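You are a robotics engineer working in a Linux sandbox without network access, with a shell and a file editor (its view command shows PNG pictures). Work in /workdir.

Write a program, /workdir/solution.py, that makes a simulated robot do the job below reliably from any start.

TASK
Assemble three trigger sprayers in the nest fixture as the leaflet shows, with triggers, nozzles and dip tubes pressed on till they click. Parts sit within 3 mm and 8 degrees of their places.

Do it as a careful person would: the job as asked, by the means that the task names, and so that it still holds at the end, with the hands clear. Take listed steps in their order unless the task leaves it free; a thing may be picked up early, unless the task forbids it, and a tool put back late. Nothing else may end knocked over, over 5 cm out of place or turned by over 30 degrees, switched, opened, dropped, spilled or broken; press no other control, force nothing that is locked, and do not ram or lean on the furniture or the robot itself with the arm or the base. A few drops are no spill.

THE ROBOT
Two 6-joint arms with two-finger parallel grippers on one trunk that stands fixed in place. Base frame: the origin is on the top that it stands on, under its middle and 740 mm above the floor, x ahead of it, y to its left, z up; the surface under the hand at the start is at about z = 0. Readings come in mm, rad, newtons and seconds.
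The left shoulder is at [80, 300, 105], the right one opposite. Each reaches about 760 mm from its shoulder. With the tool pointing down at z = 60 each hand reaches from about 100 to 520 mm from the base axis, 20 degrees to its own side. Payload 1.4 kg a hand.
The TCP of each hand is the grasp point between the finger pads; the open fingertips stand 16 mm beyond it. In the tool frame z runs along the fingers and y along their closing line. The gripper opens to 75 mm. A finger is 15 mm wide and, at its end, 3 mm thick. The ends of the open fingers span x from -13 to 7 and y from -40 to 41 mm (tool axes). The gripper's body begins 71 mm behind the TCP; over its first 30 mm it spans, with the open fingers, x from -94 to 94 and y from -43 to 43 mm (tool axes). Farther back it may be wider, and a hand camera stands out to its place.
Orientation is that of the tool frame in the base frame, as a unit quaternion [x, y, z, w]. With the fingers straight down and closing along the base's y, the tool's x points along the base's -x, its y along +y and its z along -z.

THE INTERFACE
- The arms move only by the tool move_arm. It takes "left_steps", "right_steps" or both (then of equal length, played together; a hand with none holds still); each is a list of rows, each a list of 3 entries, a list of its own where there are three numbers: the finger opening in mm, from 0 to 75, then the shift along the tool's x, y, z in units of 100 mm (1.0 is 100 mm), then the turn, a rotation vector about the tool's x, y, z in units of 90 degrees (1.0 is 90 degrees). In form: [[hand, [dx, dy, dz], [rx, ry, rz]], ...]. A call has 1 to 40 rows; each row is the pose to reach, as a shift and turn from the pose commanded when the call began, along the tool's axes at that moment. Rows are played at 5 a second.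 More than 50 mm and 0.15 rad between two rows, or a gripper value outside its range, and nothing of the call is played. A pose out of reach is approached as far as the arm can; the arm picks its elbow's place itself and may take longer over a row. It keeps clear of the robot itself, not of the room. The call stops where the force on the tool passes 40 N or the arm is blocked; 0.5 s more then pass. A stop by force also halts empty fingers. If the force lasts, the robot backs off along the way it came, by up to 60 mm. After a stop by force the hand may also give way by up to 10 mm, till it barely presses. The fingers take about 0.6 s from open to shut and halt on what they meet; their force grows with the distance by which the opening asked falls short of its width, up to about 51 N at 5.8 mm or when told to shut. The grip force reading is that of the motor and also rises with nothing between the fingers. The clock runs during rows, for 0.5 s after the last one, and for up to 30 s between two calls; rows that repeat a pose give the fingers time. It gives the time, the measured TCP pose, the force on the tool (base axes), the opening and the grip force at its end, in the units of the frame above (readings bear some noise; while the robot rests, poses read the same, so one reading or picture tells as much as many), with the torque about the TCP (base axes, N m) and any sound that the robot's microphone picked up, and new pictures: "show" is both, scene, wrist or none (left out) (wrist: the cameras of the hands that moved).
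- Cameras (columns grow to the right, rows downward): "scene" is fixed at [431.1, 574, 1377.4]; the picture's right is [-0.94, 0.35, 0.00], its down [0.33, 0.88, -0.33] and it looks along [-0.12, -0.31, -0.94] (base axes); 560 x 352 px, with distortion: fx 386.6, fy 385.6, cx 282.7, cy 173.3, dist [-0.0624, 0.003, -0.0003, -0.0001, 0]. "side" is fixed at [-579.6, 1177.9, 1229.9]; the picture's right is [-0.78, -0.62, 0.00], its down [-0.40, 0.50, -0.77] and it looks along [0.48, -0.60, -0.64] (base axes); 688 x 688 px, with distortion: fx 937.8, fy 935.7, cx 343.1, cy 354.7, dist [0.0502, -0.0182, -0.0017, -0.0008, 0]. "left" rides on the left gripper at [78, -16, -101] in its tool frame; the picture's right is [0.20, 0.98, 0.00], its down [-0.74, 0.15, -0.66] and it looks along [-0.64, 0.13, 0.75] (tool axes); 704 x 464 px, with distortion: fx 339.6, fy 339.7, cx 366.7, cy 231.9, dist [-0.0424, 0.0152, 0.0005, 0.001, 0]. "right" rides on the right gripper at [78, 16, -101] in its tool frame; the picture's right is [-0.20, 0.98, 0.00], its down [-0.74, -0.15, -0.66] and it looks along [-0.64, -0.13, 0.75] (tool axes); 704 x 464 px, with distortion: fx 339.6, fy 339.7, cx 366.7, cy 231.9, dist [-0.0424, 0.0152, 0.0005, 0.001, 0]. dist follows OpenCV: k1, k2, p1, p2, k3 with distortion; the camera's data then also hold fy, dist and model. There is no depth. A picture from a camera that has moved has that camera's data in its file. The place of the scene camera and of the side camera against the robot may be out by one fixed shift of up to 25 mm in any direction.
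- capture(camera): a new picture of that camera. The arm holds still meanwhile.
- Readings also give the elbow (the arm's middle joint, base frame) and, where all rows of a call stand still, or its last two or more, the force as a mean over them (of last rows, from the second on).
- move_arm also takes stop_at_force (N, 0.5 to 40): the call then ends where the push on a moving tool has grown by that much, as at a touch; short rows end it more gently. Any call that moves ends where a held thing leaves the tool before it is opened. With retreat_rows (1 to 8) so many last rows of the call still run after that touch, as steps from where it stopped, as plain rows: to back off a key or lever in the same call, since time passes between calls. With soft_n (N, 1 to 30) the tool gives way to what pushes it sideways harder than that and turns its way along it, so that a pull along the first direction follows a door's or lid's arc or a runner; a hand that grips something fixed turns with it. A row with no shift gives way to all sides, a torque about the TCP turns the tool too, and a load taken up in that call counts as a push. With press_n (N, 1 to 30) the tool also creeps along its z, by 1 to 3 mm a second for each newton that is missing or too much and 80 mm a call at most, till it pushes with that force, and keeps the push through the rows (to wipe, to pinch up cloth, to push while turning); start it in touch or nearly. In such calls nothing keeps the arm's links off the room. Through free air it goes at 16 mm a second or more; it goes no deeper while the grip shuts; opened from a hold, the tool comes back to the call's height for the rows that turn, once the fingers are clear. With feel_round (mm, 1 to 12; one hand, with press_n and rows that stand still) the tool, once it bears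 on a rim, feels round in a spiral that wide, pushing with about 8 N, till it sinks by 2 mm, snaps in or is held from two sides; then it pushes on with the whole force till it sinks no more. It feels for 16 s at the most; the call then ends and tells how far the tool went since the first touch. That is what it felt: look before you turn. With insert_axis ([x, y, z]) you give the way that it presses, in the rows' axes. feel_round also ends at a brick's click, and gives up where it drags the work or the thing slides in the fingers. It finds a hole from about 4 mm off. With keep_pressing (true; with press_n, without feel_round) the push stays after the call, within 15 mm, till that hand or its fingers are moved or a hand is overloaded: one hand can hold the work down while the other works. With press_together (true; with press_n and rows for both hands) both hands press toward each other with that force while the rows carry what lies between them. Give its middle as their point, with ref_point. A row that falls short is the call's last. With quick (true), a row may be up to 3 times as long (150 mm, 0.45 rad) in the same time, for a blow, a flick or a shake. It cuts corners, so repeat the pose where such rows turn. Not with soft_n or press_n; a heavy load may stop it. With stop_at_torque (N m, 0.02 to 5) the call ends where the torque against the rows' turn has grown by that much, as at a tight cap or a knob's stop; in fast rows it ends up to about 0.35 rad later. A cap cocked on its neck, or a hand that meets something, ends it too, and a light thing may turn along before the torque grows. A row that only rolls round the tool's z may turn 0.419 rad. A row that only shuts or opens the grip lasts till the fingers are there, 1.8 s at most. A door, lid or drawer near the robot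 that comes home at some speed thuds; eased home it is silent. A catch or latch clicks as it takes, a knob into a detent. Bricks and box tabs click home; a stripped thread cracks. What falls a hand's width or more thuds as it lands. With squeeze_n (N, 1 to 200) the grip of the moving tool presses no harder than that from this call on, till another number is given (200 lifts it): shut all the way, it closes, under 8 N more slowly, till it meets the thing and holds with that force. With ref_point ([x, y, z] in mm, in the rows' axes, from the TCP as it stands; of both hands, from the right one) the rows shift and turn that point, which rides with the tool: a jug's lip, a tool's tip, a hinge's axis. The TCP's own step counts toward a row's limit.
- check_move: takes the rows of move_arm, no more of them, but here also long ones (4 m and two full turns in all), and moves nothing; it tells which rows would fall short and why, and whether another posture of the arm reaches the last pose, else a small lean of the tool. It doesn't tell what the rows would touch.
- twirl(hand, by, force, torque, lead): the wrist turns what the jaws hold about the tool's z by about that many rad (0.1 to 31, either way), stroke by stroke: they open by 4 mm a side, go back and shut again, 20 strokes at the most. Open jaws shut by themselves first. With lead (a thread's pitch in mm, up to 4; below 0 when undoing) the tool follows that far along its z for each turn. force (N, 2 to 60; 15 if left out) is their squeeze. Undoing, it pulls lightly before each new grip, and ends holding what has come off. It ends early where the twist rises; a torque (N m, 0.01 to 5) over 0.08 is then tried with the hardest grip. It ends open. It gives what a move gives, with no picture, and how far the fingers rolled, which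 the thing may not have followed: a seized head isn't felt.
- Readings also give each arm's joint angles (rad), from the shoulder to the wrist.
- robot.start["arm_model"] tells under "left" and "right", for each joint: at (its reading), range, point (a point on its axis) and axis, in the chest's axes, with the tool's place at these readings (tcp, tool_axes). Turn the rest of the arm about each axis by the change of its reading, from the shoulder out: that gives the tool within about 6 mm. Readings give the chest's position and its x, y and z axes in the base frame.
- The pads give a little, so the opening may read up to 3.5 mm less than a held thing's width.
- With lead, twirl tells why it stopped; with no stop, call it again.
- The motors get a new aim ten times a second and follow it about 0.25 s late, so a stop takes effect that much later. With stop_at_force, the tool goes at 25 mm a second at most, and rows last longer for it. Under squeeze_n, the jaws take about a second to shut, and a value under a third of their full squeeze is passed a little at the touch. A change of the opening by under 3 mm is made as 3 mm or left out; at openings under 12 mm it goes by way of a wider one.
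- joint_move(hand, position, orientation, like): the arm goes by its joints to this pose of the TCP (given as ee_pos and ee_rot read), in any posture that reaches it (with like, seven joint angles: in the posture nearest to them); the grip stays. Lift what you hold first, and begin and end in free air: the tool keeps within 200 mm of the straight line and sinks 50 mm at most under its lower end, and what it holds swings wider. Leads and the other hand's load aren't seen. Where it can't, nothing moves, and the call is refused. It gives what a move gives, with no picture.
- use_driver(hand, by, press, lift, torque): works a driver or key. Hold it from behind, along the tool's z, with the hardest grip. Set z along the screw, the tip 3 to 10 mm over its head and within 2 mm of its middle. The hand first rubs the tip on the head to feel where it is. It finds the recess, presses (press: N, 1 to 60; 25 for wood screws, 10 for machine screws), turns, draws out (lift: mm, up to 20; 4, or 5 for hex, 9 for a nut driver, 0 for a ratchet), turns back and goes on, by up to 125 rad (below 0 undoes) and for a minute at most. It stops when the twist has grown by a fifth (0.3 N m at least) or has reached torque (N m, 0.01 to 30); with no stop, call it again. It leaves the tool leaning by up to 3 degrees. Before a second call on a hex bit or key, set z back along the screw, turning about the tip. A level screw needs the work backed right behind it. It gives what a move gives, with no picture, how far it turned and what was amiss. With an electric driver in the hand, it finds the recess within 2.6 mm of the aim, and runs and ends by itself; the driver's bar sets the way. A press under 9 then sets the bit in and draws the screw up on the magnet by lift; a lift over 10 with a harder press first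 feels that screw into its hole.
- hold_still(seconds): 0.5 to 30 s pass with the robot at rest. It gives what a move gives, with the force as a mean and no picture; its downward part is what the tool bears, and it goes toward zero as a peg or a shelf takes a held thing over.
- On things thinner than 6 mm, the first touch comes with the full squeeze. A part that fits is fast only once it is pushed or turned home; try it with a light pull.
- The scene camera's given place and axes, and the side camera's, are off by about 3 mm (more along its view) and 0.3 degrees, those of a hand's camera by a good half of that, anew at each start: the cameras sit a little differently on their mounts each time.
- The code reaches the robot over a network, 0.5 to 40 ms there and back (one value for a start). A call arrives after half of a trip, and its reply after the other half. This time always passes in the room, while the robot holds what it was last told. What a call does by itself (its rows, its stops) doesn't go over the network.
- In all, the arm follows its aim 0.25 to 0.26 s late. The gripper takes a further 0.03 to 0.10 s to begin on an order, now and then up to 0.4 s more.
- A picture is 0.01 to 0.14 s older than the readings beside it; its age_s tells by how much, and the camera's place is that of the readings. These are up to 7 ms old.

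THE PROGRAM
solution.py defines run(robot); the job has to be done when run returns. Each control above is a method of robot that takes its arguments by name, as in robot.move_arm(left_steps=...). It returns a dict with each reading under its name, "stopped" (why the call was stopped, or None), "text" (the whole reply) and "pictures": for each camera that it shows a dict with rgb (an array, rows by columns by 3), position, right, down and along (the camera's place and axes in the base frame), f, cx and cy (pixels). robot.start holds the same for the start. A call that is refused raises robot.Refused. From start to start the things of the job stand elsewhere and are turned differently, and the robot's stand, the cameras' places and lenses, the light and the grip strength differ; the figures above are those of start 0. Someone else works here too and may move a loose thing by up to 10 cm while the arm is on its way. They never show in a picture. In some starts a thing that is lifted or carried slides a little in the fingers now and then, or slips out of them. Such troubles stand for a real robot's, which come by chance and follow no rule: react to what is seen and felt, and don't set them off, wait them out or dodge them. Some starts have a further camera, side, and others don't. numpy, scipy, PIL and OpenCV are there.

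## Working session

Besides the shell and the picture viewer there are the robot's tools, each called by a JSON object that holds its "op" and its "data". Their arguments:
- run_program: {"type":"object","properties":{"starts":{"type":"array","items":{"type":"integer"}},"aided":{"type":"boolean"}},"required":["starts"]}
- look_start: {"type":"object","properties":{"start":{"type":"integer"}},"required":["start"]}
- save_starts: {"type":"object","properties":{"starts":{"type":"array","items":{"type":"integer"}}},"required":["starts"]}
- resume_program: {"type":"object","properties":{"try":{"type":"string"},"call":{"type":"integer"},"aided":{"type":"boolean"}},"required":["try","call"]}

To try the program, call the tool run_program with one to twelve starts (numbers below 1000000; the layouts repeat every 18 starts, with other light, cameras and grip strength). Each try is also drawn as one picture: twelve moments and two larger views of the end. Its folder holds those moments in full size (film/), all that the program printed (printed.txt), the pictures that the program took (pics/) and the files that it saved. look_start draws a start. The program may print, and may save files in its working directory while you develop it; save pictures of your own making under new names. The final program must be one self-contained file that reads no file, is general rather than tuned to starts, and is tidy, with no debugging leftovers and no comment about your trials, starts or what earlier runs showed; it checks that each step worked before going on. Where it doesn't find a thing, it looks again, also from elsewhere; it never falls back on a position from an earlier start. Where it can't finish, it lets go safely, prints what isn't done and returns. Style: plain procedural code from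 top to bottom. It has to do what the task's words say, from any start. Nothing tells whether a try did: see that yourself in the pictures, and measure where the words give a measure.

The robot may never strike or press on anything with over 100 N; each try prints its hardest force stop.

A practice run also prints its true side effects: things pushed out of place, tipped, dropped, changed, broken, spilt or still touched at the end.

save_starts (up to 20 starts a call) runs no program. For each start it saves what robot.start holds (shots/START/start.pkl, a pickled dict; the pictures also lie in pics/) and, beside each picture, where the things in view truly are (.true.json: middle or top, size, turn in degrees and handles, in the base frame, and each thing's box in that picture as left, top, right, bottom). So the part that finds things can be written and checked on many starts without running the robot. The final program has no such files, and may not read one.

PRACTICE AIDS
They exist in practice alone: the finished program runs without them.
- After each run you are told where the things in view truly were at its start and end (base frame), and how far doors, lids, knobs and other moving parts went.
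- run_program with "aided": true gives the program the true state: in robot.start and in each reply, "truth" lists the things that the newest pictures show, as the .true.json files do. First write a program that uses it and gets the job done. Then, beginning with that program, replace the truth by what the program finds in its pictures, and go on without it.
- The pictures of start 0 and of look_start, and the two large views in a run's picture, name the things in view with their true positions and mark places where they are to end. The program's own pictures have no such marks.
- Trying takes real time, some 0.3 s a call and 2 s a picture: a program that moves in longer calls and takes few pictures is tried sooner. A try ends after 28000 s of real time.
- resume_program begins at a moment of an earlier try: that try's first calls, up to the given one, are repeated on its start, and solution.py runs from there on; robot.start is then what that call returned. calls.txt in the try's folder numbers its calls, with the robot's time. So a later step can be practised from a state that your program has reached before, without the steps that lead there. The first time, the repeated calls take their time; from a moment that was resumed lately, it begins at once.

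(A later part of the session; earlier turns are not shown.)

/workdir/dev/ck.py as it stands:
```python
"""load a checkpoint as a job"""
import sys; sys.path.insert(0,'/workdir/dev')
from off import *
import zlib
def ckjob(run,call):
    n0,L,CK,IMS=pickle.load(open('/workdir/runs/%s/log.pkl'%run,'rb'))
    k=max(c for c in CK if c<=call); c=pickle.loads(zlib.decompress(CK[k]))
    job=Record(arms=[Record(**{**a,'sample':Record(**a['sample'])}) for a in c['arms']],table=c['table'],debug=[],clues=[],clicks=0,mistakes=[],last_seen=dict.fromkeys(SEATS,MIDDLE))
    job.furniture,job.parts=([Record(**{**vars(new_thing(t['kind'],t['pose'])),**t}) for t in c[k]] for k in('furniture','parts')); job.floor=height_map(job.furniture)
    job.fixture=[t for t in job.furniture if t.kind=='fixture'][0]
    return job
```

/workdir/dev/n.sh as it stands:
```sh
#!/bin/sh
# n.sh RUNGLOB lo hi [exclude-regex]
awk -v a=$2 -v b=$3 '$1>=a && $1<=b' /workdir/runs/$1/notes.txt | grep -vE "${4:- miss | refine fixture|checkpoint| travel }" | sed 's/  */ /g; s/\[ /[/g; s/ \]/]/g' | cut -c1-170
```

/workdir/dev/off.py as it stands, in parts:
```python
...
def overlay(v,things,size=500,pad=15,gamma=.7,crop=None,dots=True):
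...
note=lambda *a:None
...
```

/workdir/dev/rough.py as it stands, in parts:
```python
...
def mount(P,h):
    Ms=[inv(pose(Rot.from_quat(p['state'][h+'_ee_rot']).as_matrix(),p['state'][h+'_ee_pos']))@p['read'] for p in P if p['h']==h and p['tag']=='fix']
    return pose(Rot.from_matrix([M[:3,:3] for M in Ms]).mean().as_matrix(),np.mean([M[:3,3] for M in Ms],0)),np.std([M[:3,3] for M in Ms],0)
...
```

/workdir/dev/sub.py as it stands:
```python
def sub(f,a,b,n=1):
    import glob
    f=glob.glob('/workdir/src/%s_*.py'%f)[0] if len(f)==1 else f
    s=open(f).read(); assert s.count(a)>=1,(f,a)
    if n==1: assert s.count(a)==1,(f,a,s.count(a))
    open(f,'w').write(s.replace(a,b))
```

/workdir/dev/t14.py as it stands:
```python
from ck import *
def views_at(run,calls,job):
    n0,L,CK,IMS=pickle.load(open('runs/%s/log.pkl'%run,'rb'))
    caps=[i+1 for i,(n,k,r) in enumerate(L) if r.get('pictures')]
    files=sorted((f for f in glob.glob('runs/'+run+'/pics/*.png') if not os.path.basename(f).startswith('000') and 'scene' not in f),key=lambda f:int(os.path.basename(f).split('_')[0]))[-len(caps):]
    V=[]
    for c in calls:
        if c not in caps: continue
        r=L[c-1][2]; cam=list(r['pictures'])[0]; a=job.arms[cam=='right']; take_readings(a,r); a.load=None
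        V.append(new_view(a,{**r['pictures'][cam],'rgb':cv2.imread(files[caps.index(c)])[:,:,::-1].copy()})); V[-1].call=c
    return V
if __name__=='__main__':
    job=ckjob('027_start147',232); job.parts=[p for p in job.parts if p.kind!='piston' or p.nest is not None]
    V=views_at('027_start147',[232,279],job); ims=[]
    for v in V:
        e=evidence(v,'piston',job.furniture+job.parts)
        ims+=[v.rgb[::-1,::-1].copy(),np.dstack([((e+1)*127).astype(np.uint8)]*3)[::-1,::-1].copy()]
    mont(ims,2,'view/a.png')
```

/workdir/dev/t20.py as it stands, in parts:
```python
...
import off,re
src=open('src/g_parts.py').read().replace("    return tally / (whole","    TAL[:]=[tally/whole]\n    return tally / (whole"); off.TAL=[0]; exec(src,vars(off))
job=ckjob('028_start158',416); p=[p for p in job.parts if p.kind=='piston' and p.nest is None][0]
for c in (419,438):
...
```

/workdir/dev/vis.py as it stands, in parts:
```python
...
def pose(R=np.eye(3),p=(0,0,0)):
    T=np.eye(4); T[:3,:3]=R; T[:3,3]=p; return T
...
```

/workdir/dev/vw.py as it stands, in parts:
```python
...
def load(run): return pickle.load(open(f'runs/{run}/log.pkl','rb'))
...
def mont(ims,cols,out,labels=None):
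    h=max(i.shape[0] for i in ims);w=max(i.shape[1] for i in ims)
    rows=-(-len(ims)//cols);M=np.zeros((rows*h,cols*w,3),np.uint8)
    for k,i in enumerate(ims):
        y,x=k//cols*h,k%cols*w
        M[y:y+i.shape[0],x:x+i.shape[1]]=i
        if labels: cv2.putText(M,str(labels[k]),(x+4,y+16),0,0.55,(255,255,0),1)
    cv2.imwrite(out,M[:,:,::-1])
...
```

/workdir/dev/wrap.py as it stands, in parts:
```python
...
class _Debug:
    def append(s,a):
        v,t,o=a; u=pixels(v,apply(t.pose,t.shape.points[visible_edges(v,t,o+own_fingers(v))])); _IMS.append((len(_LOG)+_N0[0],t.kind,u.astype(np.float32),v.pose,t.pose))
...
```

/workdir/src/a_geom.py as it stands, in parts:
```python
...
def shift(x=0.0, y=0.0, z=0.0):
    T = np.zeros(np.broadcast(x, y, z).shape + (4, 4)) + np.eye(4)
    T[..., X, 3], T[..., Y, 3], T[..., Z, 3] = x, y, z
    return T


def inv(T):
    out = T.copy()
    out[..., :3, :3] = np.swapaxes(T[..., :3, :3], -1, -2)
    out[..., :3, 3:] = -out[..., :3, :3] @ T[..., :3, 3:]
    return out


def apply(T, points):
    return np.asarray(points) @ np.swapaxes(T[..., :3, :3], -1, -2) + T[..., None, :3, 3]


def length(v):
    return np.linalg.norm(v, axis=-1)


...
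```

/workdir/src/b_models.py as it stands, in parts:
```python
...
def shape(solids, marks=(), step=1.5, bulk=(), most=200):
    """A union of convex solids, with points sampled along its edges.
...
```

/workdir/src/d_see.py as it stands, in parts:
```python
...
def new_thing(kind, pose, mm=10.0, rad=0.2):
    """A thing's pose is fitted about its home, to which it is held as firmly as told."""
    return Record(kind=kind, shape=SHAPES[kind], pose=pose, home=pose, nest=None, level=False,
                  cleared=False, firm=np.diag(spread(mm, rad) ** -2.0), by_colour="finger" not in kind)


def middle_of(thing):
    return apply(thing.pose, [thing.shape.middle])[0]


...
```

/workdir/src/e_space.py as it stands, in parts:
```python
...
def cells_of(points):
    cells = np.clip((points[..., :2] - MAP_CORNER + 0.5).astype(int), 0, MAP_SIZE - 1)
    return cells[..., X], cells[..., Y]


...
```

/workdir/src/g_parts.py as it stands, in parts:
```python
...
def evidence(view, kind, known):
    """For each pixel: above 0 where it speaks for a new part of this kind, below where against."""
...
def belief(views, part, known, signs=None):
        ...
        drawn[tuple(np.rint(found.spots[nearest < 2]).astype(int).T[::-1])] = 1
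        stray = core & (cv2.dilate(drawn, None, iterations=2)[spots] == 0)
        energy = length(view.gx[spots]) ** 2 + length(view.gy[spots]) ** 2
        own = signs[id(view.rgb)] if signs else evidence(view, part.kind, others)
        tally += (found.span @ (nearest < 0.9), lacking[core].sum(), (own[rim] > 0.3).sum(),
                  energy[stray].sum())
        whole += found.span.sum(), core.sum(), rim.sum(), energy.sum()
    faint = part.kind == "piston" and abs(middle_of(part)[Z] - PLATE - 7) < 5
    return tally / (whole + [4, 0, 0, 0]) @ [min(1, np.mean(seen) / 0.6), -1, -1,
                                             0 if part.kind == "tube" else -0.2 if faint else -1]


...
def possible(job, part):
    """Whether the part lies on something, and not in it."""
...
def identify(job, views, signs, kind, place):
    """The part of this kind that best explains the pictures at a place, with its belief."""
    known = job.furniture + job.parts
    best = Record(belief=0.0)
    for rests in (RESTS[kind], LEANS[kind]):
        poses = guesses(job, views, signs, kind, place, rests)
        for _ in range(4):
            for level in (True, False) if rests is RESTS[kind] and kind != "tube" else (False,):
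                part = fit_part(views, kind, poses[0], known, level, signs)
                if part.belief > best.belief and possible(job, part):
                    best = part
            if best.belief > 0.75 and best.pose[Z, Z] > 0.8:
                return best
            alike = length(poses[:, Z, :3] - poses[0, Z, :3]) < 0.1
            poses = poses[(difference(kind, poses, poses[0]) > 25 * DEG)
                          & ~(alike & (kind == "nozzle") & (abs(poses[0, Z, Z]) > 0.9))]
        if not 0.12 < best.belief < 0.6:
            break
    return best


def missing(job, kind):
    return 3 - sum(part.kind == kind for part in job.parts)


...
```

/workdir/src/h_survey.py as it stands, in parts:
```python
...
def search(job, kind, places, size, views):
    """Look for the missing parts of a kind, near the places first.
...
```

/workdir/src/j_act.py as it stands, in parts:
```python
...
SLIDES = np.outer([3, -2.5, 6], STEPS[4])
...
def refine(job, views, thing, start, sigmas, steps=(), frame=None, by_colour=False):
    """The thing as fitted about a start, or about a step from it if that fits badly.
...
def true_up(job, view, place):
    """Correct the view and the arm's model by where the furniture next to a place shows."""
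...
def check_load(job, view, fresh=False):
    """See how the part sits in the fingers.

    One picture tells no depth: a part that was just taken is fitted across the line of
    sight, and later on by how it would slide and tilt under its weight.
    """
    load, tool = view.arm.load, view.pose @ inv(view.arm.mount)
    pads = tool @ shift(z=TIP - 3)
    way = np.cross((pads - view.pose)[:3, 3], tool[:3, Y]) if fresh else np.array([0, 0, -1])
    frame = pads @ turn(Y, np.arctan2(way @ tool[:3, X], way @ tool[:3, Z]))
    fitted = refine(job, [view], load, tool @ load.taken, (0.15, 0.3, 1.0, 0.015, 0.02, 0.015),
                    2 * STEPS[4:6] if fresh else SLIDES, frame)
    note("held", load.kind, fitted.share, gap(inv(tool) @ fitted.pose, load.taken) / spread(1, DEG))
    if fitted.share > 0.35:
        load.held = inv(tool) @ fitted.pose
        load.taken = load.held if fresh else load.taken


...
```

```bash
cd /workdir; export OMP_NUM_THREADS=1; X=" miss | travel |checkpoint| press | ease |candidate"; dev/n.sh 030_start165 100 136 "$X" | cut -c1-110; echo;  dev/n.sh 030_start166 48 80 "$X" | cut -c1-110
```

```text
104 refine fixture 0.85 793.20 [-0.1 -0.7 0.6 -0.1 -0. -0.1]
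104 refine body 0.59 424.40 [0.6 -0.4 -0.1 -0. -0. -0.1]
104 refine body 0.62 438.17 [0.2 -0.6 -0.5 -0.7 0.1 -0.4]
104 body 0.59 0.62 0.29
104 PLAN body [210.3 165.5 5.7] left 2.99 False
106 refine body 0.69 359.18 [-0.1 -1.7 0. -0.2 0.1 -0.7]
106 belief 0.62
110 refine body 0.64 453.34 [0.2 -0.2 0.3 0. 0. -0.1]
114 grip body [-0. 0.3 -0.2 0.1 -0. -0.1] 27.00 27.00 [0.1 0.1 -0.]
115 refine body 0.62 438.68 [0.1 0. 0.3 -0.4 0.1 0.1]
115 held body 0.62 [-0.2 0. -0.2 0.2 0.2 -0.3]
118 refine body 0.14 426.33 [-0.4 -0.4 0.6 -0.3 0.9 0.7]
118 held body 0.14 [0.4 -0.4 -0.6 0.2 0.9 -0.7]
118 refine fixture 0.82 722.87 [-0.7 -1.7 -0.6 -0. 0. -0.3]
120 refine body 0.15 426.50 [-0.9 -0.6 -0.5 -1.8 2. 0.7]
120 held body 0.15 [0.9 -0.6 0.4 1.7 2. -0.9]
120 refine fixture 0.83 650.82 [-0.6 0.1 0.1 -0. 0.1 0.1]
121 in 19.50 [3.7 -1.5 19.7] [3.4 -0.5 4.5]
122 in 16.30 [4.3 -1.8 17.4] [2.6 -0.3 4.7]
123 in 13.10 [4.8 -1.7 13.] [1.3 -0.1 3.5]
124 FED body (0, 0) 13.55 [3.3 0.2 8.3]
124 RETRY
127 refine body 0.15 427.11 [-0.5 -0.5 0.5 -0.8 1.1 0.7]
127 held body 0.15 [0.5 -0.5 -0.5 0.7 1.1 -0.8]
127 refine fixture 0.81 724.69 [0.4 -0.3 -0.1 0.1 -0. -0.1]
129 refine body 0.17 427.54 [-0.9 -0.6 -1.3 -1.4 2.4 0.7]
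129 held body 0.17 [1. -0.6 1.2 1.3 2.4 -0.8]
129 refine fixture 0.84 660.73 [-0.4 0.1 0.3 -0.1 0. 0.]
130 in 19.50 [4. -0.8 20.4] [4. -0.6 4.9]
131 in 16.30 [5.5 -0.7 15.4] [2.9 1.5 1.1]
132 in 13.10 [5.3 -0.6 13.2] [4.3 -0.2 4.9]
133 in 9.90 [4.7 -0.3 12.2] [0.1 2.4 5.9]
134 FED body (0.6, 0) 13.01 [4.3 0.6 15.]
134 RETRY

50 refine body tray 0.67 238.76 [0.3 -0.7 -0.2 0.1 -0. 0.1]
50 refine body 0.68 352.70 [0.4 1. -0. -0.1 -0.2 0.3]
50 belief 0.62
54 refine body 0.64 436.86 [0.5 0. -0.6 -0.6 0.2 -0.6]
58 grip body [-0.5 -0.4 -0.3 0.1 -0.1 -0.1] 27.20 27.00 [1.3 1.8 1.4]
59 refine body 0.62 415.49 [0. -0.2 0.4 0. 0.5 0.4]
59 held body 0.62 [-0.2 -0.1 -0.4 0.1 0.4 -0.4]
62 refine body 0.59 418.25 [-0.1 0. -0.1 0. 0.1 0.]
62 held body 0.59 [0.1 0. 0. -0. 0.1 -0.]
62 refine fixture 0.79 661.58 [-0. -0.2 -0.9 0.1 0.1 -0.1]
64 refine body 0.61 418.24 [-0.1 0.1 -0.1 0. 0.1 0.1]
64 held body 0.61 [0.1 0.1 0. -0.1 0.1 -0.1]
64 refine fixture 0.80 653.60 [0.3 0.1 0.3 0. -0. -0.]
65 in 19.50 [0.5 -0.6 19.3] [-2. 0.6 0.5]
66 in 16.30 [1.2 -0.4 18.2] [0.7 -0.3 0.8]
67 in 13.10 [1.3 -0.4 13.3] [-1.2 0.4 5.9]
68 FED body (0, 0) 14.22 [-0.3 -0.3 8.9]
68 RETRY
71 refine body 0.19 397.96 [-0.8 0. -1. 0.1 1.9 0.2]
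71 held body 0.19 [1. 0. 0.8 -0.1 1.9 -0.1]
71 refine fixture 0.78 649.59 [0. -0.4 -0.1 0. -0. -0.]
73 refine body 0.18 399.97 [-0.6 -0.1 -1. -0.1 1.6 0.4]
73 held body 0.18 [0.9 -0.1 0.8 0. 1.6 -0.4]
73 refine fixture 0.80 650.60 [0. -0.1 0.3 -0. 0. 0.1]
74 in 19.50 [0.4 -0.1 20.4] [1.4 -0.4 -0.6]
75 in 16.30 [1.2 -0.3 15.9] [0.5 -0.2 0.2]
76 in 13.10 [1.5 -0.3 13.1] [-2. 1.1 3.7]
77 FED body (0.6, 0) 14.37 [1.1 0.7 11.4]
77 RETRY
80 refine body 0.15 400.15 [-1. 0.6 -1.2 1.2 2.4 -0.4]
80 held body 0.15 [1.3 0.6 0.9 -1. 2.4 0.7]
80 refine fixture 0.79 641.60 [-0.5 -0.7 0.1 -0. 0. -0.1]
```

```bash
cd /workdir; export OMP_NUM_THREADS=1; cat > dev/two.sh <<'E'
#!/bin/sh
# two.sh RUN calls RUN calls cols size mode
python3 dev/ov.py $1 "$2" $5 $6 $7; cp view/a.png view/b.png;  python3 dev/ov.py $3 "$4" $5 $6 $7; python3 -c "
import cv2,numpy as np
a,b=cv2.imread('view/a.png'),cv2.imread('view/b.png'); w=max(a.shape[1],b.shape[1])
cv2.imwrite('view/a.png',np.vstack([np.pad(x,((0,0),(0,w-x.shape[1]),(0,0))) for x in (b,a)]))"
E
chmod +x dev/two.sh; dev/two.sh 030_start165 115,118,120,127 030_start166 59,64,71,80 4 370 body; cat > dev/ht.py <<'E'
"""dev/ht.py RUN kind calls : true pose of the held part against the read tool"""
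import sys,pickle,numpy as np
from scipy.spatial.transform import Rotation as R
np.set_printoptions(precision=1,suppress=True)
n0,L,CK,IMS=pickle.load(open('runs/%s/log.pkl'%sys.argv[1],'rb'))
for c in eval(sys.argv[3]):
    r=L[c-1-n0][2]
    if not r.get('pictures'): continue
    cam=list(r['pictures'])[0]; p=np.array(r[cam+'_ee_pos']); M=R.from_quat(r[cam+'_ee_rot']).as_matrix()
    T=[t for t in r['truth'] if sys.argv[2] in t['name']]
    if not T: continue
    t=min(T,key=lambda t:np.linalg.norm(t['centre']-p)); print(c,t['centre'],'tilt',t['tilt'],'yaw',t['yaw'],'in tool',M.T@(t['centre']-p),'toolz',M[:,2]*10,'w',r[cam+'_width'],'F',r[cam+'_finger_force'])
E
python3 dev/ht.py 030_start165 body "range(106,162)"; python3 dev/ht.py 030_start166 body "range(50,113)"
```

```text
106 [186.0, 158.0, 32.0] tilt 27 yaw -72.0 in tool [17.3 10.3 80.4] toolz [ 5.2  1.2 -8.5] w 75.0 F 0.1
110 [186.0, 158.0, 32.0] tilt 27 yaw -72.0 in tool [ 0.2  7.9 13.2] toolz [ 5.2  1.2 -8.4] w 52.0 F 0.1
115 [186.0, 157.0, 32.0] tilt 28 yaw -73.0 in tool [-1.7  7.6  8.4] toolz [ 5.2  1.1 -8.4] w 27.0 F 50.2
118 [364.0, 67.0, 68.0] tilt 1 yaw -90.0 in tool [11.7  7.1 14.2] toolz [ 1.3 -0.4 -9.9] w 26.8 F 49.8
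120 [367.0, 64.0, 60.0] tilt 1 yaw -90.0 in tool [10.8  9.1 15.1] toolz [ 1.4 -0.4 -9.9] w 26.8 F 49.8
127 [364.0, 66.0, 70.0] tilt 1 yaw -90.0 in tool [10.8  8.8 14.1] toolz [ 1.3 -0.4 -9.9] w 26.8 F 49.7
129 [367.0, 64.0, 60.0] tilt 1 yaw -90.0 in tool [11.   9.  14.9] toolz [ 1.4 -0.4 -9.9] w 26.8 F 49.9
137 [363.0, 66.0, 69.0] tilt 2 yaw -90.0 in tool [12.3  7.7 14.1] toolz [ 1.3 -0.4 -9.9] w 26.8 F 49.9
139 [363.0, 65.0, 65.0] tilt 2 yaw -90.0 in tool [11.   8.  13.2] toolz [ 1.3 -0.4 -9.9] w 26.8 F 50.2
143 [363.0, 64.0, 68.0] tilt 1 yaw -90.0 in tool [12.8  6.2 14. ] toolz [ 1.3 -0.4 -9.9] w 26.8 F 49.6
145 [363.0, 65.0, 65.0] tilt 2 yaw -90.0 in tool [11.9  6.6 13.3] toolz [ 1.2 -0.4 -9.9] w 26.8 F 49.9
149 [364.0, 64.0, 66.0] tilt 2 yaw -90.0 in tool [11.3  8.2 14.6] toolz [ 1.3 -0.3 -9.9] w 26.8 F 50.1
151 [364.0, 64.0, 65.0] tilt 1 yaw -90.0 in tool [12.   6.7 14.2] toolz [ 1.3 -0.4 -9.9] w 26.8 F 49.7
155 [365.0, 66.0, 69.0] tilt 1 yaw -90.0 in tool [10.9  8.8 14.4] toolz [ 1.3 -0.4 -9.9] w 26.8 F 50.1
157 [367.0, 63.0, 61.0] tilt 1 yaw -90.0 in tool [10.6  8.4 14.8] toolz [ 1.4 -0.4 -9.9] w 26.8 F 49.4
50 [269.0, 568.0, 35.0] tilt 0 yaw -120.0 in tool [12.   0.2 74.2] toolz [ 1.8 -1.1 -9.8] w 74.6 F 0.2
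54 [269.0, 568.0, 35.0] tilt 0 yaw -120.0 in tool [6.3 4.9 5.9] toolz [ 1.8 -1.1 -9.8] w 51.6 F 0.1
59 [269.0, 568.0, 35.0] tilt 0 yaw -120.0 in tool [ 5.   2.8 -1.1] toolz [ 1.8 -1.2 -9.8] w 27.2 F 55.4
62 [369.0, 234.0, 81.0] tilt 0 yaw -90.0 in tool [ 3.3 -1.7 -2.7] toolz [ 2.5  0.4 -9.7] w 27.2 F 55.2
64 [370.0, 234.0, 74.0] tilt 0 yaw -90.0 in tool [ 3.7 -2.6 -3. ] toolz [ 2.6  0.4 -9.7] w 27.2 F 54.9
71 [370.0, 235.0, 69.0] tilt 0 yaw -90.0 in tool [ 8.3 -1.8 10.7] toolz [ 2.6  0.4 -9.7] w 26.7 F 55.1
73 [370.0, 235.0, 60.0] tilt 0 yaw -90.0 in tool [ 7.8 -2.1 10.5] toolz [ 2.6  0.4 -9.7] w 26.7 F 55.6
80 [371.0, 236.0, 68.0] tilt 0 yaw -90.0 in tool [ 7.1 -1.7 11.1] toolz [ 2.6  0.4 -9.7] w 26.7 F 55.2
82 [370.0, 235.0, 60.0] tilt 0 yaw -90.0 in tool [ 8.3 -1.6 10.7] toolz [ 2.6  0.4 -9.7] w 26.7 F 55.0
89 [369.0, 235.0, 68.0] tilt 0 yaw -90.0 in tool [ 8.3 -2.9 10.4] toolz [ 2.6  0.4 -9.7] w 26.7 F 54.9
91 [370.0, 236.0, 60.0] tilt 0 yaw -90.0 in tool [ 7.7 -3.  10.8] toolz [ 2.6  0.4 -9.7] w 26.7 F 54.9
98 [369.0, 235.0, 67.0] tilt 0 yaw -90.0 in tool [ 8.1 -1.7 11.1] toolz [ 2.5  0.4 -9.7] w 26.7 F 55.4
100 [370.0, 234.0, 60.0] tilt 0 yaw -91.0 in tool [ 7.6 -2.3 10.5] toolz [ 2.5  0.4 -9.7] w 26.7 F 55.3
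107 [370.0, 236.0, 68.0] tilt 0 yaw -90.0 in tool [ 7.4 -1.5 10.8] toolz [ 2.5  0.4 -9.7] w 26.7 F 54.9
109 [370.0, 235.0, 59.0] tilt 1 yaw -90.0 in tool [ 7.6 -2.1 10.8] toolz [ 2.5  0.4 -9.7] w 26.7 F 55.1
```

View /workdir/view/a.png

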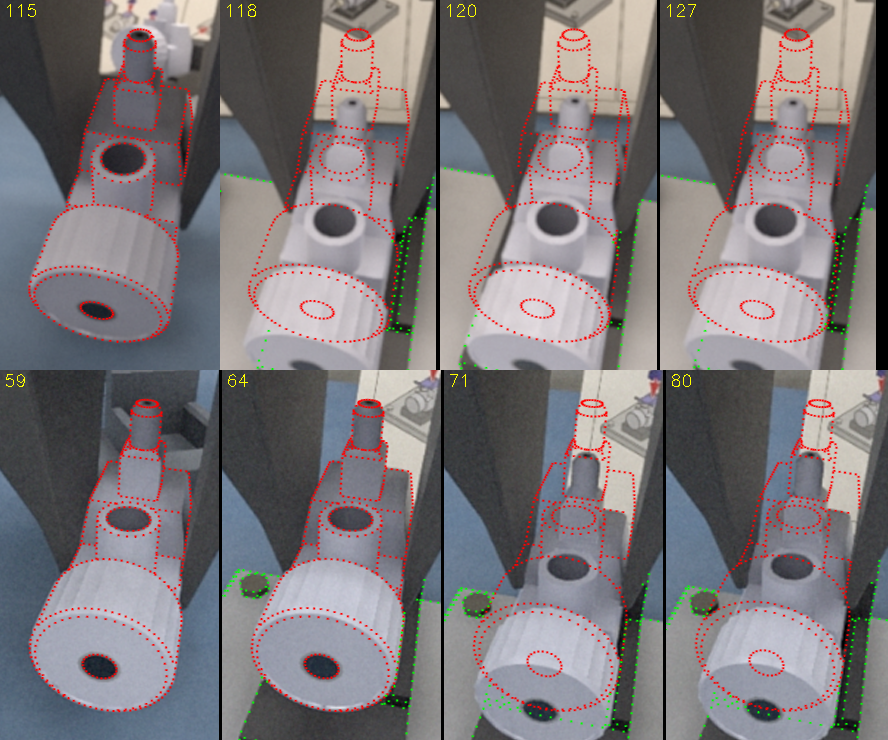

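```bash
cd /workdir/dev && cat > p.py <<'E'
from sub import sub
sub('j','''    note("held", load.kind''','''    far = fitted.share < 0.35 and load.kind == "body"   # it alone can slide far and stay held
    if far:
        fitted = refine(job, [view], load, shift(z=-11) @ tool @ load.taken,
                        (2, 0.3, 2, 0.015, 0.03, 0.015), 1.5 * SLIDES, frame)
    note("held", load.kind''')
sub('j','load.taken = load.held if fresh else load.taken','load.taken = load.held if fresh or far else load.taken')
E
python3 p.py; cd ..; export OMP_NUM_THREADS=1; cat > dev/t21.py <<'E'
from t14 import *
import off
off.note=lambda *a: print('  ',*a) if a[0]=='held' else None
for run,c0,cs in (('030_start165',115,[118,120]),('030_start166',59,[71,80])):
    job=ckjob(run,c0); n0,L,CK,IMS=pickle.load(open('runs/%s/log.pkl'%run,'rb')); m=[m for m in IMS if m[0]==c0 and m[1]=='body'][0]
    job.parts=[p for p in job.parts if length(p.pose[:3,3]-m[4][:3,3])>20]
    for v in views_at(run,cs,job):
        p=new_thing('body',m[4]); p.held=p.taken=v.arm.mount@inv(m[3])@m[4]; v.arm.load=p; check_load(job,v); true_up(job,v,p.pose[:3,3]); print(middle_of(Record(pose=v.pose@inv(v.arm.mount)@p.held,shape=p.shape)))
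E
python3 dev/t21.py; X=" miss | travel |checkpoint| ease |candidate| refine "; dev/n.sh 030_start170 672 724 "$X" | cut -c1-100; python3 dev/ht.py 030_start170 tube "range(672,724)"
```

```text
   held body 0.51361774874495 [ 5.79 -0.34 13.92  0.24 -1.21  0.29]
[365.52  67.16  65.95]
   held body 0.497743947071474 [ 5.81  0.75 13.84 -0.89 -1.24 -0.23]
[368.19  63.6   58.51]
   held body 0.592930797135146 [ 5.16 -0.44 13.32  0.7   1.01  0.48]
[369.68 234.71  68.59]
   held body 0.5880945679696185 [ 5.17 -0.46 13.35  0.74  1.09  0.44]
[369.94 236.15  67.52]
672 belief 0.66
680 grip tube [-0.3 -0.1 -0.1 -0. -0.2 0.] 10.30 11.80 [-1. 1.7 3.3]
681 held tube 0.56 [0.7 0.6 0.5 -0.5 0.9 -0.5]
684 held tube 0.51 [-0.7 -0.2 -0.8 0.1 -0.7 0.1]
686 held tube 0.44 [-0.4 -0. -0.6 0.1 -0.5 0.1]
687 in 10.10 [-10.3 -1.3 0.2] [0.2 -1.1 0.7]
688 in 6.73 [-7.9 -1.6 -1.] [-2.4 1.9 -1.2]
689 in 3.37 [-7.2 -1.4 -1.5] [-4.7 1. 0.3]
690 in 0.00 [-6.9 0. -2.5] [-6. -1.2 2.]
690 FED tube (0, 0) 6.88 [-6. -1.2 2.]
690 RETRY
693 held tube 0.52 [-0.8 -0.3 -1. 0.2 -0.8 0.3]
695 held tube 0.46 [0.1 0.4 0.1 -0.1 -0.1 0.1]
696 in 10.10 [-11. -0.1 -0.7] [-1.1 1.6 -0.6]
697 in 6.73 [-8. -0.5 -1.] [-2.6 1.3 -0.1]
698 in 3.37 [-7.3 -0.3 -1.9] [-2.6 -0.1 0.8]
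699 in 0.00 [-6.6 0.5 -2.5] [-5.2 -0.8 2.3]
699 FED tube (0.6, 0) 6.59 [-5.2 -0.8 2.3]
699 RETRY
702 held tube 0.51 [-0.7 -0.3 -0.9 0.3 -0.8 0.3]
704 held tube 0.48 [-0.6 -0.2 -0.7 0.2 -0.7 0.3]
705 in 10.10 [-10. -1.1 -0.2] [-0.8 1.3 0.6]
706 in 6.73 [-7.7 -2. -0.3] [-4. 1.1 -0.3]
707 in 3.37 [-7.1 -1.7 -1.5] [-4.7 1.4 0.4]
708 in 0.00 [-6.5 -0.2 -2.2] [-3.4 -2.3 1.7]
708 WEDGED 6.48
709 FED tube (1.6, 0) 5.73 [-8.4 1.5 1.9]
709 RETRY
712 held tube 0.55 [-0.8 -0.3 -0.9 0.3 -0.9 0.4]
714 held tube 0.54 [-0.6 -0.2 -0.8 0.2 -0.8 0.3]
715 in 10.10 [-10.6 0.4 0.4] [-0.4 -0.3 0.3]
716 in 6.73 [-6.6 0.4 -0.4] [-1.5 1.4 0.]
717 in 3.37 [-5.9 1.1 -1.] [-2.5 0.1 3.3]
718 WEDGED 4.89
719 FED tube (-1.2, 0) 4.16 [-9.7 -0.8 7.3]
720 press [-14.4 -0.8 7.5] 0
721 REPLY None ['heard: snap']
721 press [-10.8 0.2 -0.5] 1
672 [294.0, 15.0, 45.0] tilt 91 yaw -90.0 in tool [-47.9   3.5  78.3] toolz [ 3.  -3.1 -9. ] w 75.0 F 0.1
676 [230.0, 103.0, 4.0] tilt 92 yaw -136.0 in tool [42.4 26.3  2.4] toolz [ 4.8 -5.3 -7. ] w 37.0 F 0.1
681 [230.0, 102.0, 5.0] tilt 93 yaw -136.0 in tool [37.7 24.  -1.9] toolz [ 4.8 -5.3 -7. ] w 10.3 F 55.9
684 [274.0, 100.0, 47.0] tilt 91 yaw -91.0 in tool [27.3 18.5  3. ] toolz [ 6.6 -0.8 -7.5] w 10.3 F 55.7
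686 [282.0, 96.0, 47.0] tilt 91 yaw -90.0 in tool [27.6 18.   2.1] toolz [ 6.5 -0.8 -7.6] w 10.3 F 56.7
693 [275.0, 101.0, 46.0] tilt 90 yaw -91.0 in tool [26.6 19.9  3.2] toolz [ 6.5 -0.7 -7.6] w 10.3 F 55.6
695 [281.0, 99.0, 47.0] tilt 90 yaw -91.0 in tool [27.7 19.1  2.1] toolz [ 6.5 -0.7 -7.6] w 10.3 F 56.0
702 [274.0, 99.0, 47.0] tilt 91 yaw -90.0 in tool [26.5 20.6  3.7] toolz [ 6.6 -0.7 -7.5] w 10.3 F 55.9
704 [280.0, 99.0, 47.0] tilt 90 yaw -91.0 in tool [27.4 18.5  1.9] toolz [ 6.5 -0.7 -7.6] w 10.3 F 56.0
712 [274.0, 98.0, 47.0] tilt 91 yaw -90.0 in tool [27.1 18.4  3.1] toolz [ 6.5 -0.6 -7.6] w 10.3 F 56.3
714 [280.0, 99.0, 46.0] tilt 90 yaw -90.0 in tool [27.5 19.3  2.5] toolz [ 6.5 -0.6 -7.6] w 10.3 F 55.8
```

```bash
cd /workdir; cat > dev/pb.py <<'E'
import glob,sys,re,collections
C=collections.Counter(); W=collections.defaultdict(list)
for f in sorted(sum([glob.glob('runs/%s_start*/notes.txt'%g) for g in sys.argv[1:]],[])):
    N=[l for l in open(f).read().split('\n') if ' FED ' in l or 'RETRY' in l]
    for a,b in zip(N,N[1:]+['']):
        m=re.search(r'(\d+) FED (\w+) (\(.*?\))',a)
        if m:
            k=(m[2],m[3],'fail' if 'RETRY' in b else 'ok'); C[k]+=1; W[k].append(f.split('/')[1][9:]+':'+m[1])
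for k in sorted(C): print(k,C[k],' '.join(W[k]) if C[k]<8 else '')
E
python3 dev/pb.py 026 027 028 030;  X=" miss | refine | travel |checkpoint| in | press | ease | held | body 0| result | FED |snap|candidate.* (-0|0\.[0-2])[0-9.]*$"; dev/n.sh 030_start163 470 560 "$X" | cut -c1-200 | head -30; echo; dev/n.sh 030_start171 58 260 "$X" | cut -c1-100 | head -50
```

```text
('body', '(-1.2, 0)', 'fail') 2 165:146 166:95
('body', '(-1.2, 0)', 'ok') 1 147:100
('body', '(0, -1.3)', 'fail') 2 165:161 166:113
('body', '(0, 0)', 'fail') 3 147:68 165:124 166:68
('body', '(0, 0)', 'ok') 99 
('body', '(0, 1.3)', 'fail') 2 165:152 166:104
('body', '(0.6, 0)', 'fail') 3 147:77 165:134 166:77
('body', '(1.6, 0)', 'fail') 3 147:88 165:140 166:86
('nozzle', '(0, 0)', 'ok') 96 
('piston', '(0, 0)', 'fail') 13 
('piston', '(0, 0)', 'ok') 86 
('piston', '(0.6, 0)', 'fail') 1 145:219
('piston', '(0.6, 0)', 'ok') 11 
('piston', '(1.6, 0)', 'ok') 1 145:230
('trigger', '(0, 0)', 'fail') 1 164:389
('trigger', '(0, 0)', 'ok') 97 
('tube', '(-1.2, 0)', 'ok') 2 99:630 170:719
('tube', '(0, 0)', 'fail') 7 99:603 144:610 146:565 160:926 165:634 168:559 170:690
('tube', '(0, 0)', 'ok') 89 
('tube', '(0.6, 0)', 'fail') 2 99:612 170:699
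('tube', '(0.6, 0)', 'ok') 5 144:619 146:574 160:935 165:643 168:568
('tube', '(1.6, 0)', 'fail') 2 99:621 170:709
470 PLAN trigger [112. -95.1 8.3] right 8.77 False
473 belief 0.55
473 PLAN trigger [110.2 -89.9 8.3] right 9.22 False
475 belief 0.63
483 grip trigger [-0.3 -0.3 0.2 -0. 0. -0.] 16.00 16.70 [0.1 0.1 -0.]
486 REPLY None ["right hand out of reach, approached as far as the arm can: row 10 (row 10: the arm would meet the robot's body; short by 7.0 mm and 0.122 rad)", 'heard: 
486 DROPPED trigger [133. -89.2 148.3]
487 FORGET trigger [134.8 -90.7 0.] 1.00

58 grip body [-0.1 -1. 0.1 0. 0. 0.] 27.30 27.00 [-1.1 -1.2 0.4]
61 DROPPED body [422.2 323.8 104.4]
62 FORGET body [419.2 321.9 0.] 1.00
105 PLAN body [219.6 532.1 5.9] left 1.84 False
107 belief 0.62
115 grip body [0.3 0.1 -0.4 0. 0. 0.1] 27.00 27.00 [-0.4 -0.5 0.]
120 PUT ASIDE
128 PLAN body [113.3 528.8 0.] left 1.46 False
130 belief -0.92
130 FORGET body [109.3 519.1 0.] 1.00
130 candidate body [108. 524. 22.] 1 0.59
173 PLAN body [112.1 529.3 6.] left 10.26 False
176 belief 0.58
184 grip body [-0.1 0.4 0. -0. -0.1 -0.] 27.30 27.00 [0.2 1.1 0.1]
189 PUT ASIDE
197 PLAN body [154.6 0.8 0.] left 0.66 False
199 belief 0.66
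207 grip body [0.1 -0.2 0.3 0. -0.1 -0.1] 27.30 27.00 [-0.1 0.3 0.]
225 PLAN body [289.5 171.5 -0.1] left 16.18 True
227 belief 0.69
235 grip body [0.8 0.2 1. 0. 0. -0.] 27.00 27.00 [-0.2 0.2 0.9]
238 DROPPED body [274.3 205.8 61.9]
243 PLAN body [285.2 217.4 0.] left 4.16 False
245 belief 0.58
245 PLAN body [281.9 213.5 -0.] left 2.66 False
247 belief 0.64
255 grip body [0.1 0. -0.3 -0. 0.1 -0.] 27.30 27.00 [1. -1. 0.2]
258 DROPPED body [331.2 179.2 96.8]
259 FORGET body [329.1 178.2 0.] 1.00
```

```bash
cd /workdir; export OMP_NUM_THREADS=1; dev/n.sh 030_start171 58 121 " miss | refine | travel |checkpoint" | awk '!/candidate/ || /\[(3[0-9][0-9]). (3[6-9].|4[0-3].)\./' | cut -c1-90 | head -24;  dev/n.sh 030_start163 486 600 " miss | refine | travel |checkpoint" | awk '/candidate/' | sort -k4 | cut -c1-70| head -12; python3 - <<'E'
import pickle,numpy as np
for run,lo,hi,P,k in (('030_start171',62,105,[345,395],'body'),('030_start163',487,530,[57,1],'trigger')):
    n0,L,CK,IMS=pickle.load(open('runs/%s/log.pkl'%run,'rb'))
    print([(c,t['centre'],t['tilt']) for c in range(lo,hi) if L[c-1][2].get('pictures') for t in L[c-1][2]['truth'] if k in t['name'] and np.hypot(*np.subtract(t['centre'][:2],P))<30][:6])
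E
```

```text
58 grip body [-0.1 -1. 0.1 0. 0. 0.] 27.30 27.00 [-1.1 -1.2 0.4]
59 held body 0.61 [-0.2 -0.1 -0.2 0.1 0.4 0.1]
61 DROPPED body [422.2 323.8 104.4]
62 FORGET body [419.2 321.9 0.] 1.00
64 candidate body [351. 377. 22.] 1 -0.08
64 candidate body [357. 410. 22.] 1 -0.08
64 candidate body [318. 374. 28.] 1 -0.08
66 candidate body [354. 377. 22.] 2 0.00
66 candidate body [357. 410. 22.] 2 0.00
68 candidate body [354. 395. 22.] 3 0.00
68 candidate body [357. 362. 22.] 3 0.00
68 candidate body [357. 428. 22.] 3 0.00
70 candidate body [354. 383. 22.] 3 0.00
70 candidate body [357. 416. 22.] 3 0.00
70 candidate body [324. 368. 28.] 3 0.00
70 candidate body [324. 401. 28.] 3 0.00
72 candidate body [354. 371. 22.] 3 0.00
74 candidate body [354. 380. 22.] 3 0.00
74 candidate body [357. 413. 22.] 3 0.00
74 candidate body [324. 365. 28.] 3 0.00
78 candidate body [354. 380. 22.] 3 0.00
78 candidate body [357. 413. 22.] 3 0.00
78 candidate body [321. 377. 28.] 3 0.00
84 candidate body [354. 395. 22.] 3 0.00
489 candidate trigger [51. -19. 8.] 1 -0.08
535 candidate trigger [51. -19. 8.] 1 -0.08
496 candidate trigger [51. -19. 8.] 3 0.00
505 candidate trigger [51. -19. 8.] 3 0.00
514 candidate trigger [51. -19. 8.] 3 0.00
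525 candidate trigger [51. -19. 8.] 3 0.00
594 candidate trigger [51. 2. 8.] 2 0.00
568 candidate trigger [54. -16. 8.] 3 0.00
577 candidate trigger [54. -16. 8.] 3 0.00
492 candidate trigger [54. -19. 8.] 2 0.00
538 candidate trigger [54. -19. 8.] 2 0.00
522 candidate trigger [54. -19. 8.] 3 0.00
[(64, [345.0, 395.0, 26.0], 65), (66, [345.0, 395.0, 26.0], 65), (68, [345.0, 395.0, 26.0], 65), (70, [345.0, 395.0, 26.0], 65), (72, [345.0, 395.0, 26.0], 65), (74, [345.0, 395.0, 26.0], 65)]
[(489, [57.0, 1.0, 7.0], 33), (492, [57.0, 1.0, 7.0], 33), (494, [57.0, 1.0, 7.0], 33), (496, [57.0, 1.0, 7.0], 33), (498, [57.0, 1.0, 7.0], 33), (500, [57.0, 1.0, 7.0], 33)]
```

```bash
cd /workdir; export OMP_NUM_THREADS=1; dev/two.sh 030_start171 64,66,68 030_start163 489,492,496 3 500 full;  dev/n.sh 030_start171 115 121 " miss | travel |checkpoint" | cut -c1-100; grep -n "def stand_shape" -A14 src/b_models.py
```

```text
115 grip body [0.3 0.1 -0.4 0. 0. 0.1] 27.00 27.00 [-0.4 -0.5 0.]
116 refine body 0.63 436.89 [-0.2 0.1 0.6 -0.9 0.1 0.3]
116 held body 0.63 [-0.4 0.2 -0.4 -0.2 0.9 -0.2]
119 refine body 0.63 429.97 [0.4 -0. 0.2 0. -0.8 -0.]
119 held body 0.63 [-0.5 -0. -0.1 -0. -0.8 0.]
119 refine fixture 0.84 613.36 [-2. 0. -1.2 0.1 0.3 -0.2]
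120 PUT ASIDE
144:def stand_shape():
145-    """The robot's mast and the feet of its arms."""
146-    return shape([lathe(Z, 0, 0, (0, 50), (38, 50))], bulk=[
147-        box(-40, 35, -32, 32, 38, 90), rect(-40, 25, -25, 25, 90) + rect(-150, -60, -25, 25, 400),
148-        *[box(25, 95, y - 100, y + 100, 0, 1.5) for y in (-300, 300)],
149-        *[ring(60, y, 0, 36) + ring(66, y, 140, 46) for y in (-300, 300)]])
150-
151-
152-POST, BORE, COLLAR = 3.57, -14.46, 30.0     # a body's x of post and bore, and z of its collar
153-
154-
155-def body_shape():
156-    solids = [rect(-10.9, 16.3, -10, 10, 0) + rect(-11.9, 17.3, -13.5, 13.5, 4)
157-              + box(-18, 20.96, -13.5, 13.5, 7.5, 33.7),
158-              rect(-6.1, 20.96, -13.5, 13.5, 33.7) + rect(-5.2, 17.07, -11.57, 11.57, 46.9),
```

View /workdir/view/a.png

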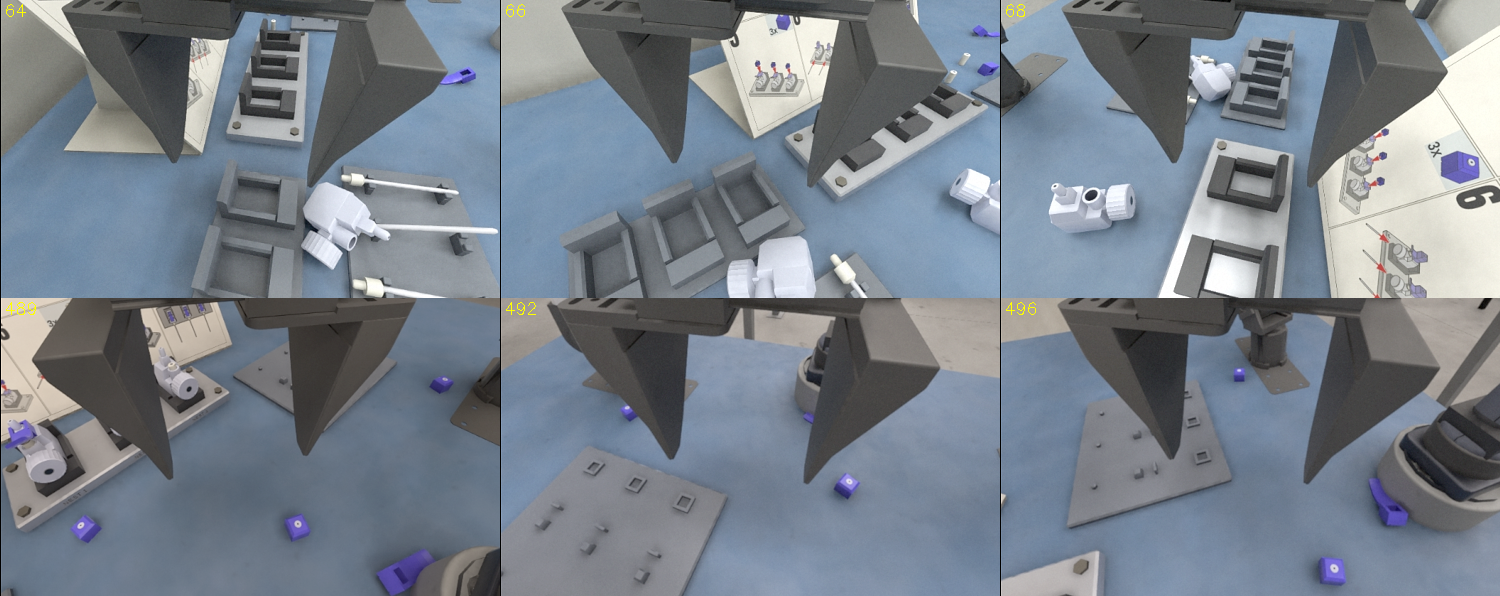

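```bash
cd /workdir; export OMP_NUM_THREADS=1; dev/n.sh 030_start171 116 120 " refine |checkpoint| held" | cut -c1-120; dev/n.sh 030_start171 186 189 " refine |checkpoint| held" | cut -c1-120; cat > dev/t22.py <<'E'
from t14 import *
import off
src=open('src/g_parts.py').read().replace("    return tally / (whole","    TAL[:]=[tally/whole]\n    return tally / (whole").replace("                if part.belief > best.belief and","                SHOW(job,part,level)\n                if part.belief > best.belief and"); off.TAL=[0]; exec(src,vars(off))
def SHOW(job,p,level):
    pts=apply(p.pose,p.shape.points); ab=pts[:,2]-job.floor[cells_of(pts)]; ALL.append(p)
    print('  ',middle_of(p).round(),p.pose[2,:3],level,round(p.belief,2),off.TAL[0],possible(job,p),round(ab.min(),1),round(np.percentile(ab,6),1))
off.SHOW=SHOW; ims=[]
for run,ck,S,kind,P in (('030_start171',105,[64,66,68],'body',[354,395,22.]),('030_start163',530,[489,492,496],'trigger',[51,-19,8.])):
    job=ckjob(run,ck); ALL=[]
    if not missing(job,kind): job.parts.remove(min((p for p in job.parts if p.kind==kind),key=lambda p:length(p.pose[:3,3]-P)))
    W=views_at(run,S,job); signs={id(v.rgb):evidence(v,kind,job.furniture+job.parts) for v in W}
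    off.identify(job,W,signs,kind,np.array(P)); b=max(ALL,key=lambda p:p.belief); ims+=[overlay(v,[b],250,crop=[b]) for v in W]
mont(ims,6,'view/a.png')
E
python3 dev/t22.py
```

```text
117 miss 30 [1.2 2.3 0.3] [-2.4 2.3 -0.4 -10.8 0.6 -0.4] [0.4 0.4 -1.3]
117 travel left 937 3
118 miss 624 [7.4 -1.1 4.7] [0.6 -12.9 -2.8 -26.3 5. 14.1] [-2.3 0.5 5.5]
120 miss 33 [6.2 -0.3 8.7] [-0. -10.6 -21.9 -0.6 4.7 4.4] [-1.5 -0.9 22.9]
120 PUT ASIDE
120 travel left 5286 3
186 miss 30 [0.9 2.1 1.4] [3. -1.1 -3.1 -5.5 1.6 1.7] [-0.6 0.4 -1.]
186 travel left 1444 3
187 miss 709 [7.5 -0.2 5.1] [-2.5 -3.3 -23.5 -9.8 5.2 -5.2] [-1.3 1.5 5.8]
189 miss 30 [7.2 -1. 10.1] [-1.6 -11.2 -31.8 -0.9 3.3 -3.1] [1.9 0.4 20.]
189 PUT ASIDE
189 travel left 3968 1
   [351. 394.  33.] [0.46 0.   0.89] True -0.39 [0.2  0.02 0.29 0.33] True -0.8 3.3
   [352. 394.  35.] [0.45 0.02 0.89] False -0.43 [0.21 0.02 0.29 0.33] False 2.9 5.9
   [345. 397.  35.] [-0. -0.  1.] True -0.68 [0.19 0.06 0.35 0.51] True -6.0 0.4
   [345. 397.  32.] [-0.04 -0.02  1.  ] False -0.79 [0.18 0.05 0.37 0.54] False -10.6 -3.3
   [348. 396.  31.] [-1. -0.  0.] True -0.7 [0.16 0.04 0.44 0.43] True -6.2 2.8
   [348. 396.  29.] [-1.   -0.01 -0.03] False -0.76 [0.16 0.04 0.46 0.43] True -8.1 0.9
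   [349. 393.  32.] [-1.  0.  0.] True -0.72 [0.18 0.03 0.43 0.49] True -5.9 1.7
   [350. 393.  32.] [-1.   -0.    0.01] False -0.78 [0.17 0.03 0.43 0.48] True -6.2 1.7Traceback (most recent call last):
  File "/workdir/dev/t22.py", line 10, in <module>
    if not missing(job,kind): job.parts.remove(min((p for p in job.parts if p.kind==kind),key=lambda p:length(p.pose[:3,3]-P)))
                              ~~~~~~~~~~~~~~~~^^^^^^^^^^^^^^^^^^^^^^^^^^^^^^^^^^^^^^^^^^^^^^^^^^^^^^^^^^^^^^^^^^^^^^^^^^^^^^^^^
ValueError: The truth value of an array with more than one element is ambiguous. Use a.any() or a.all()
```

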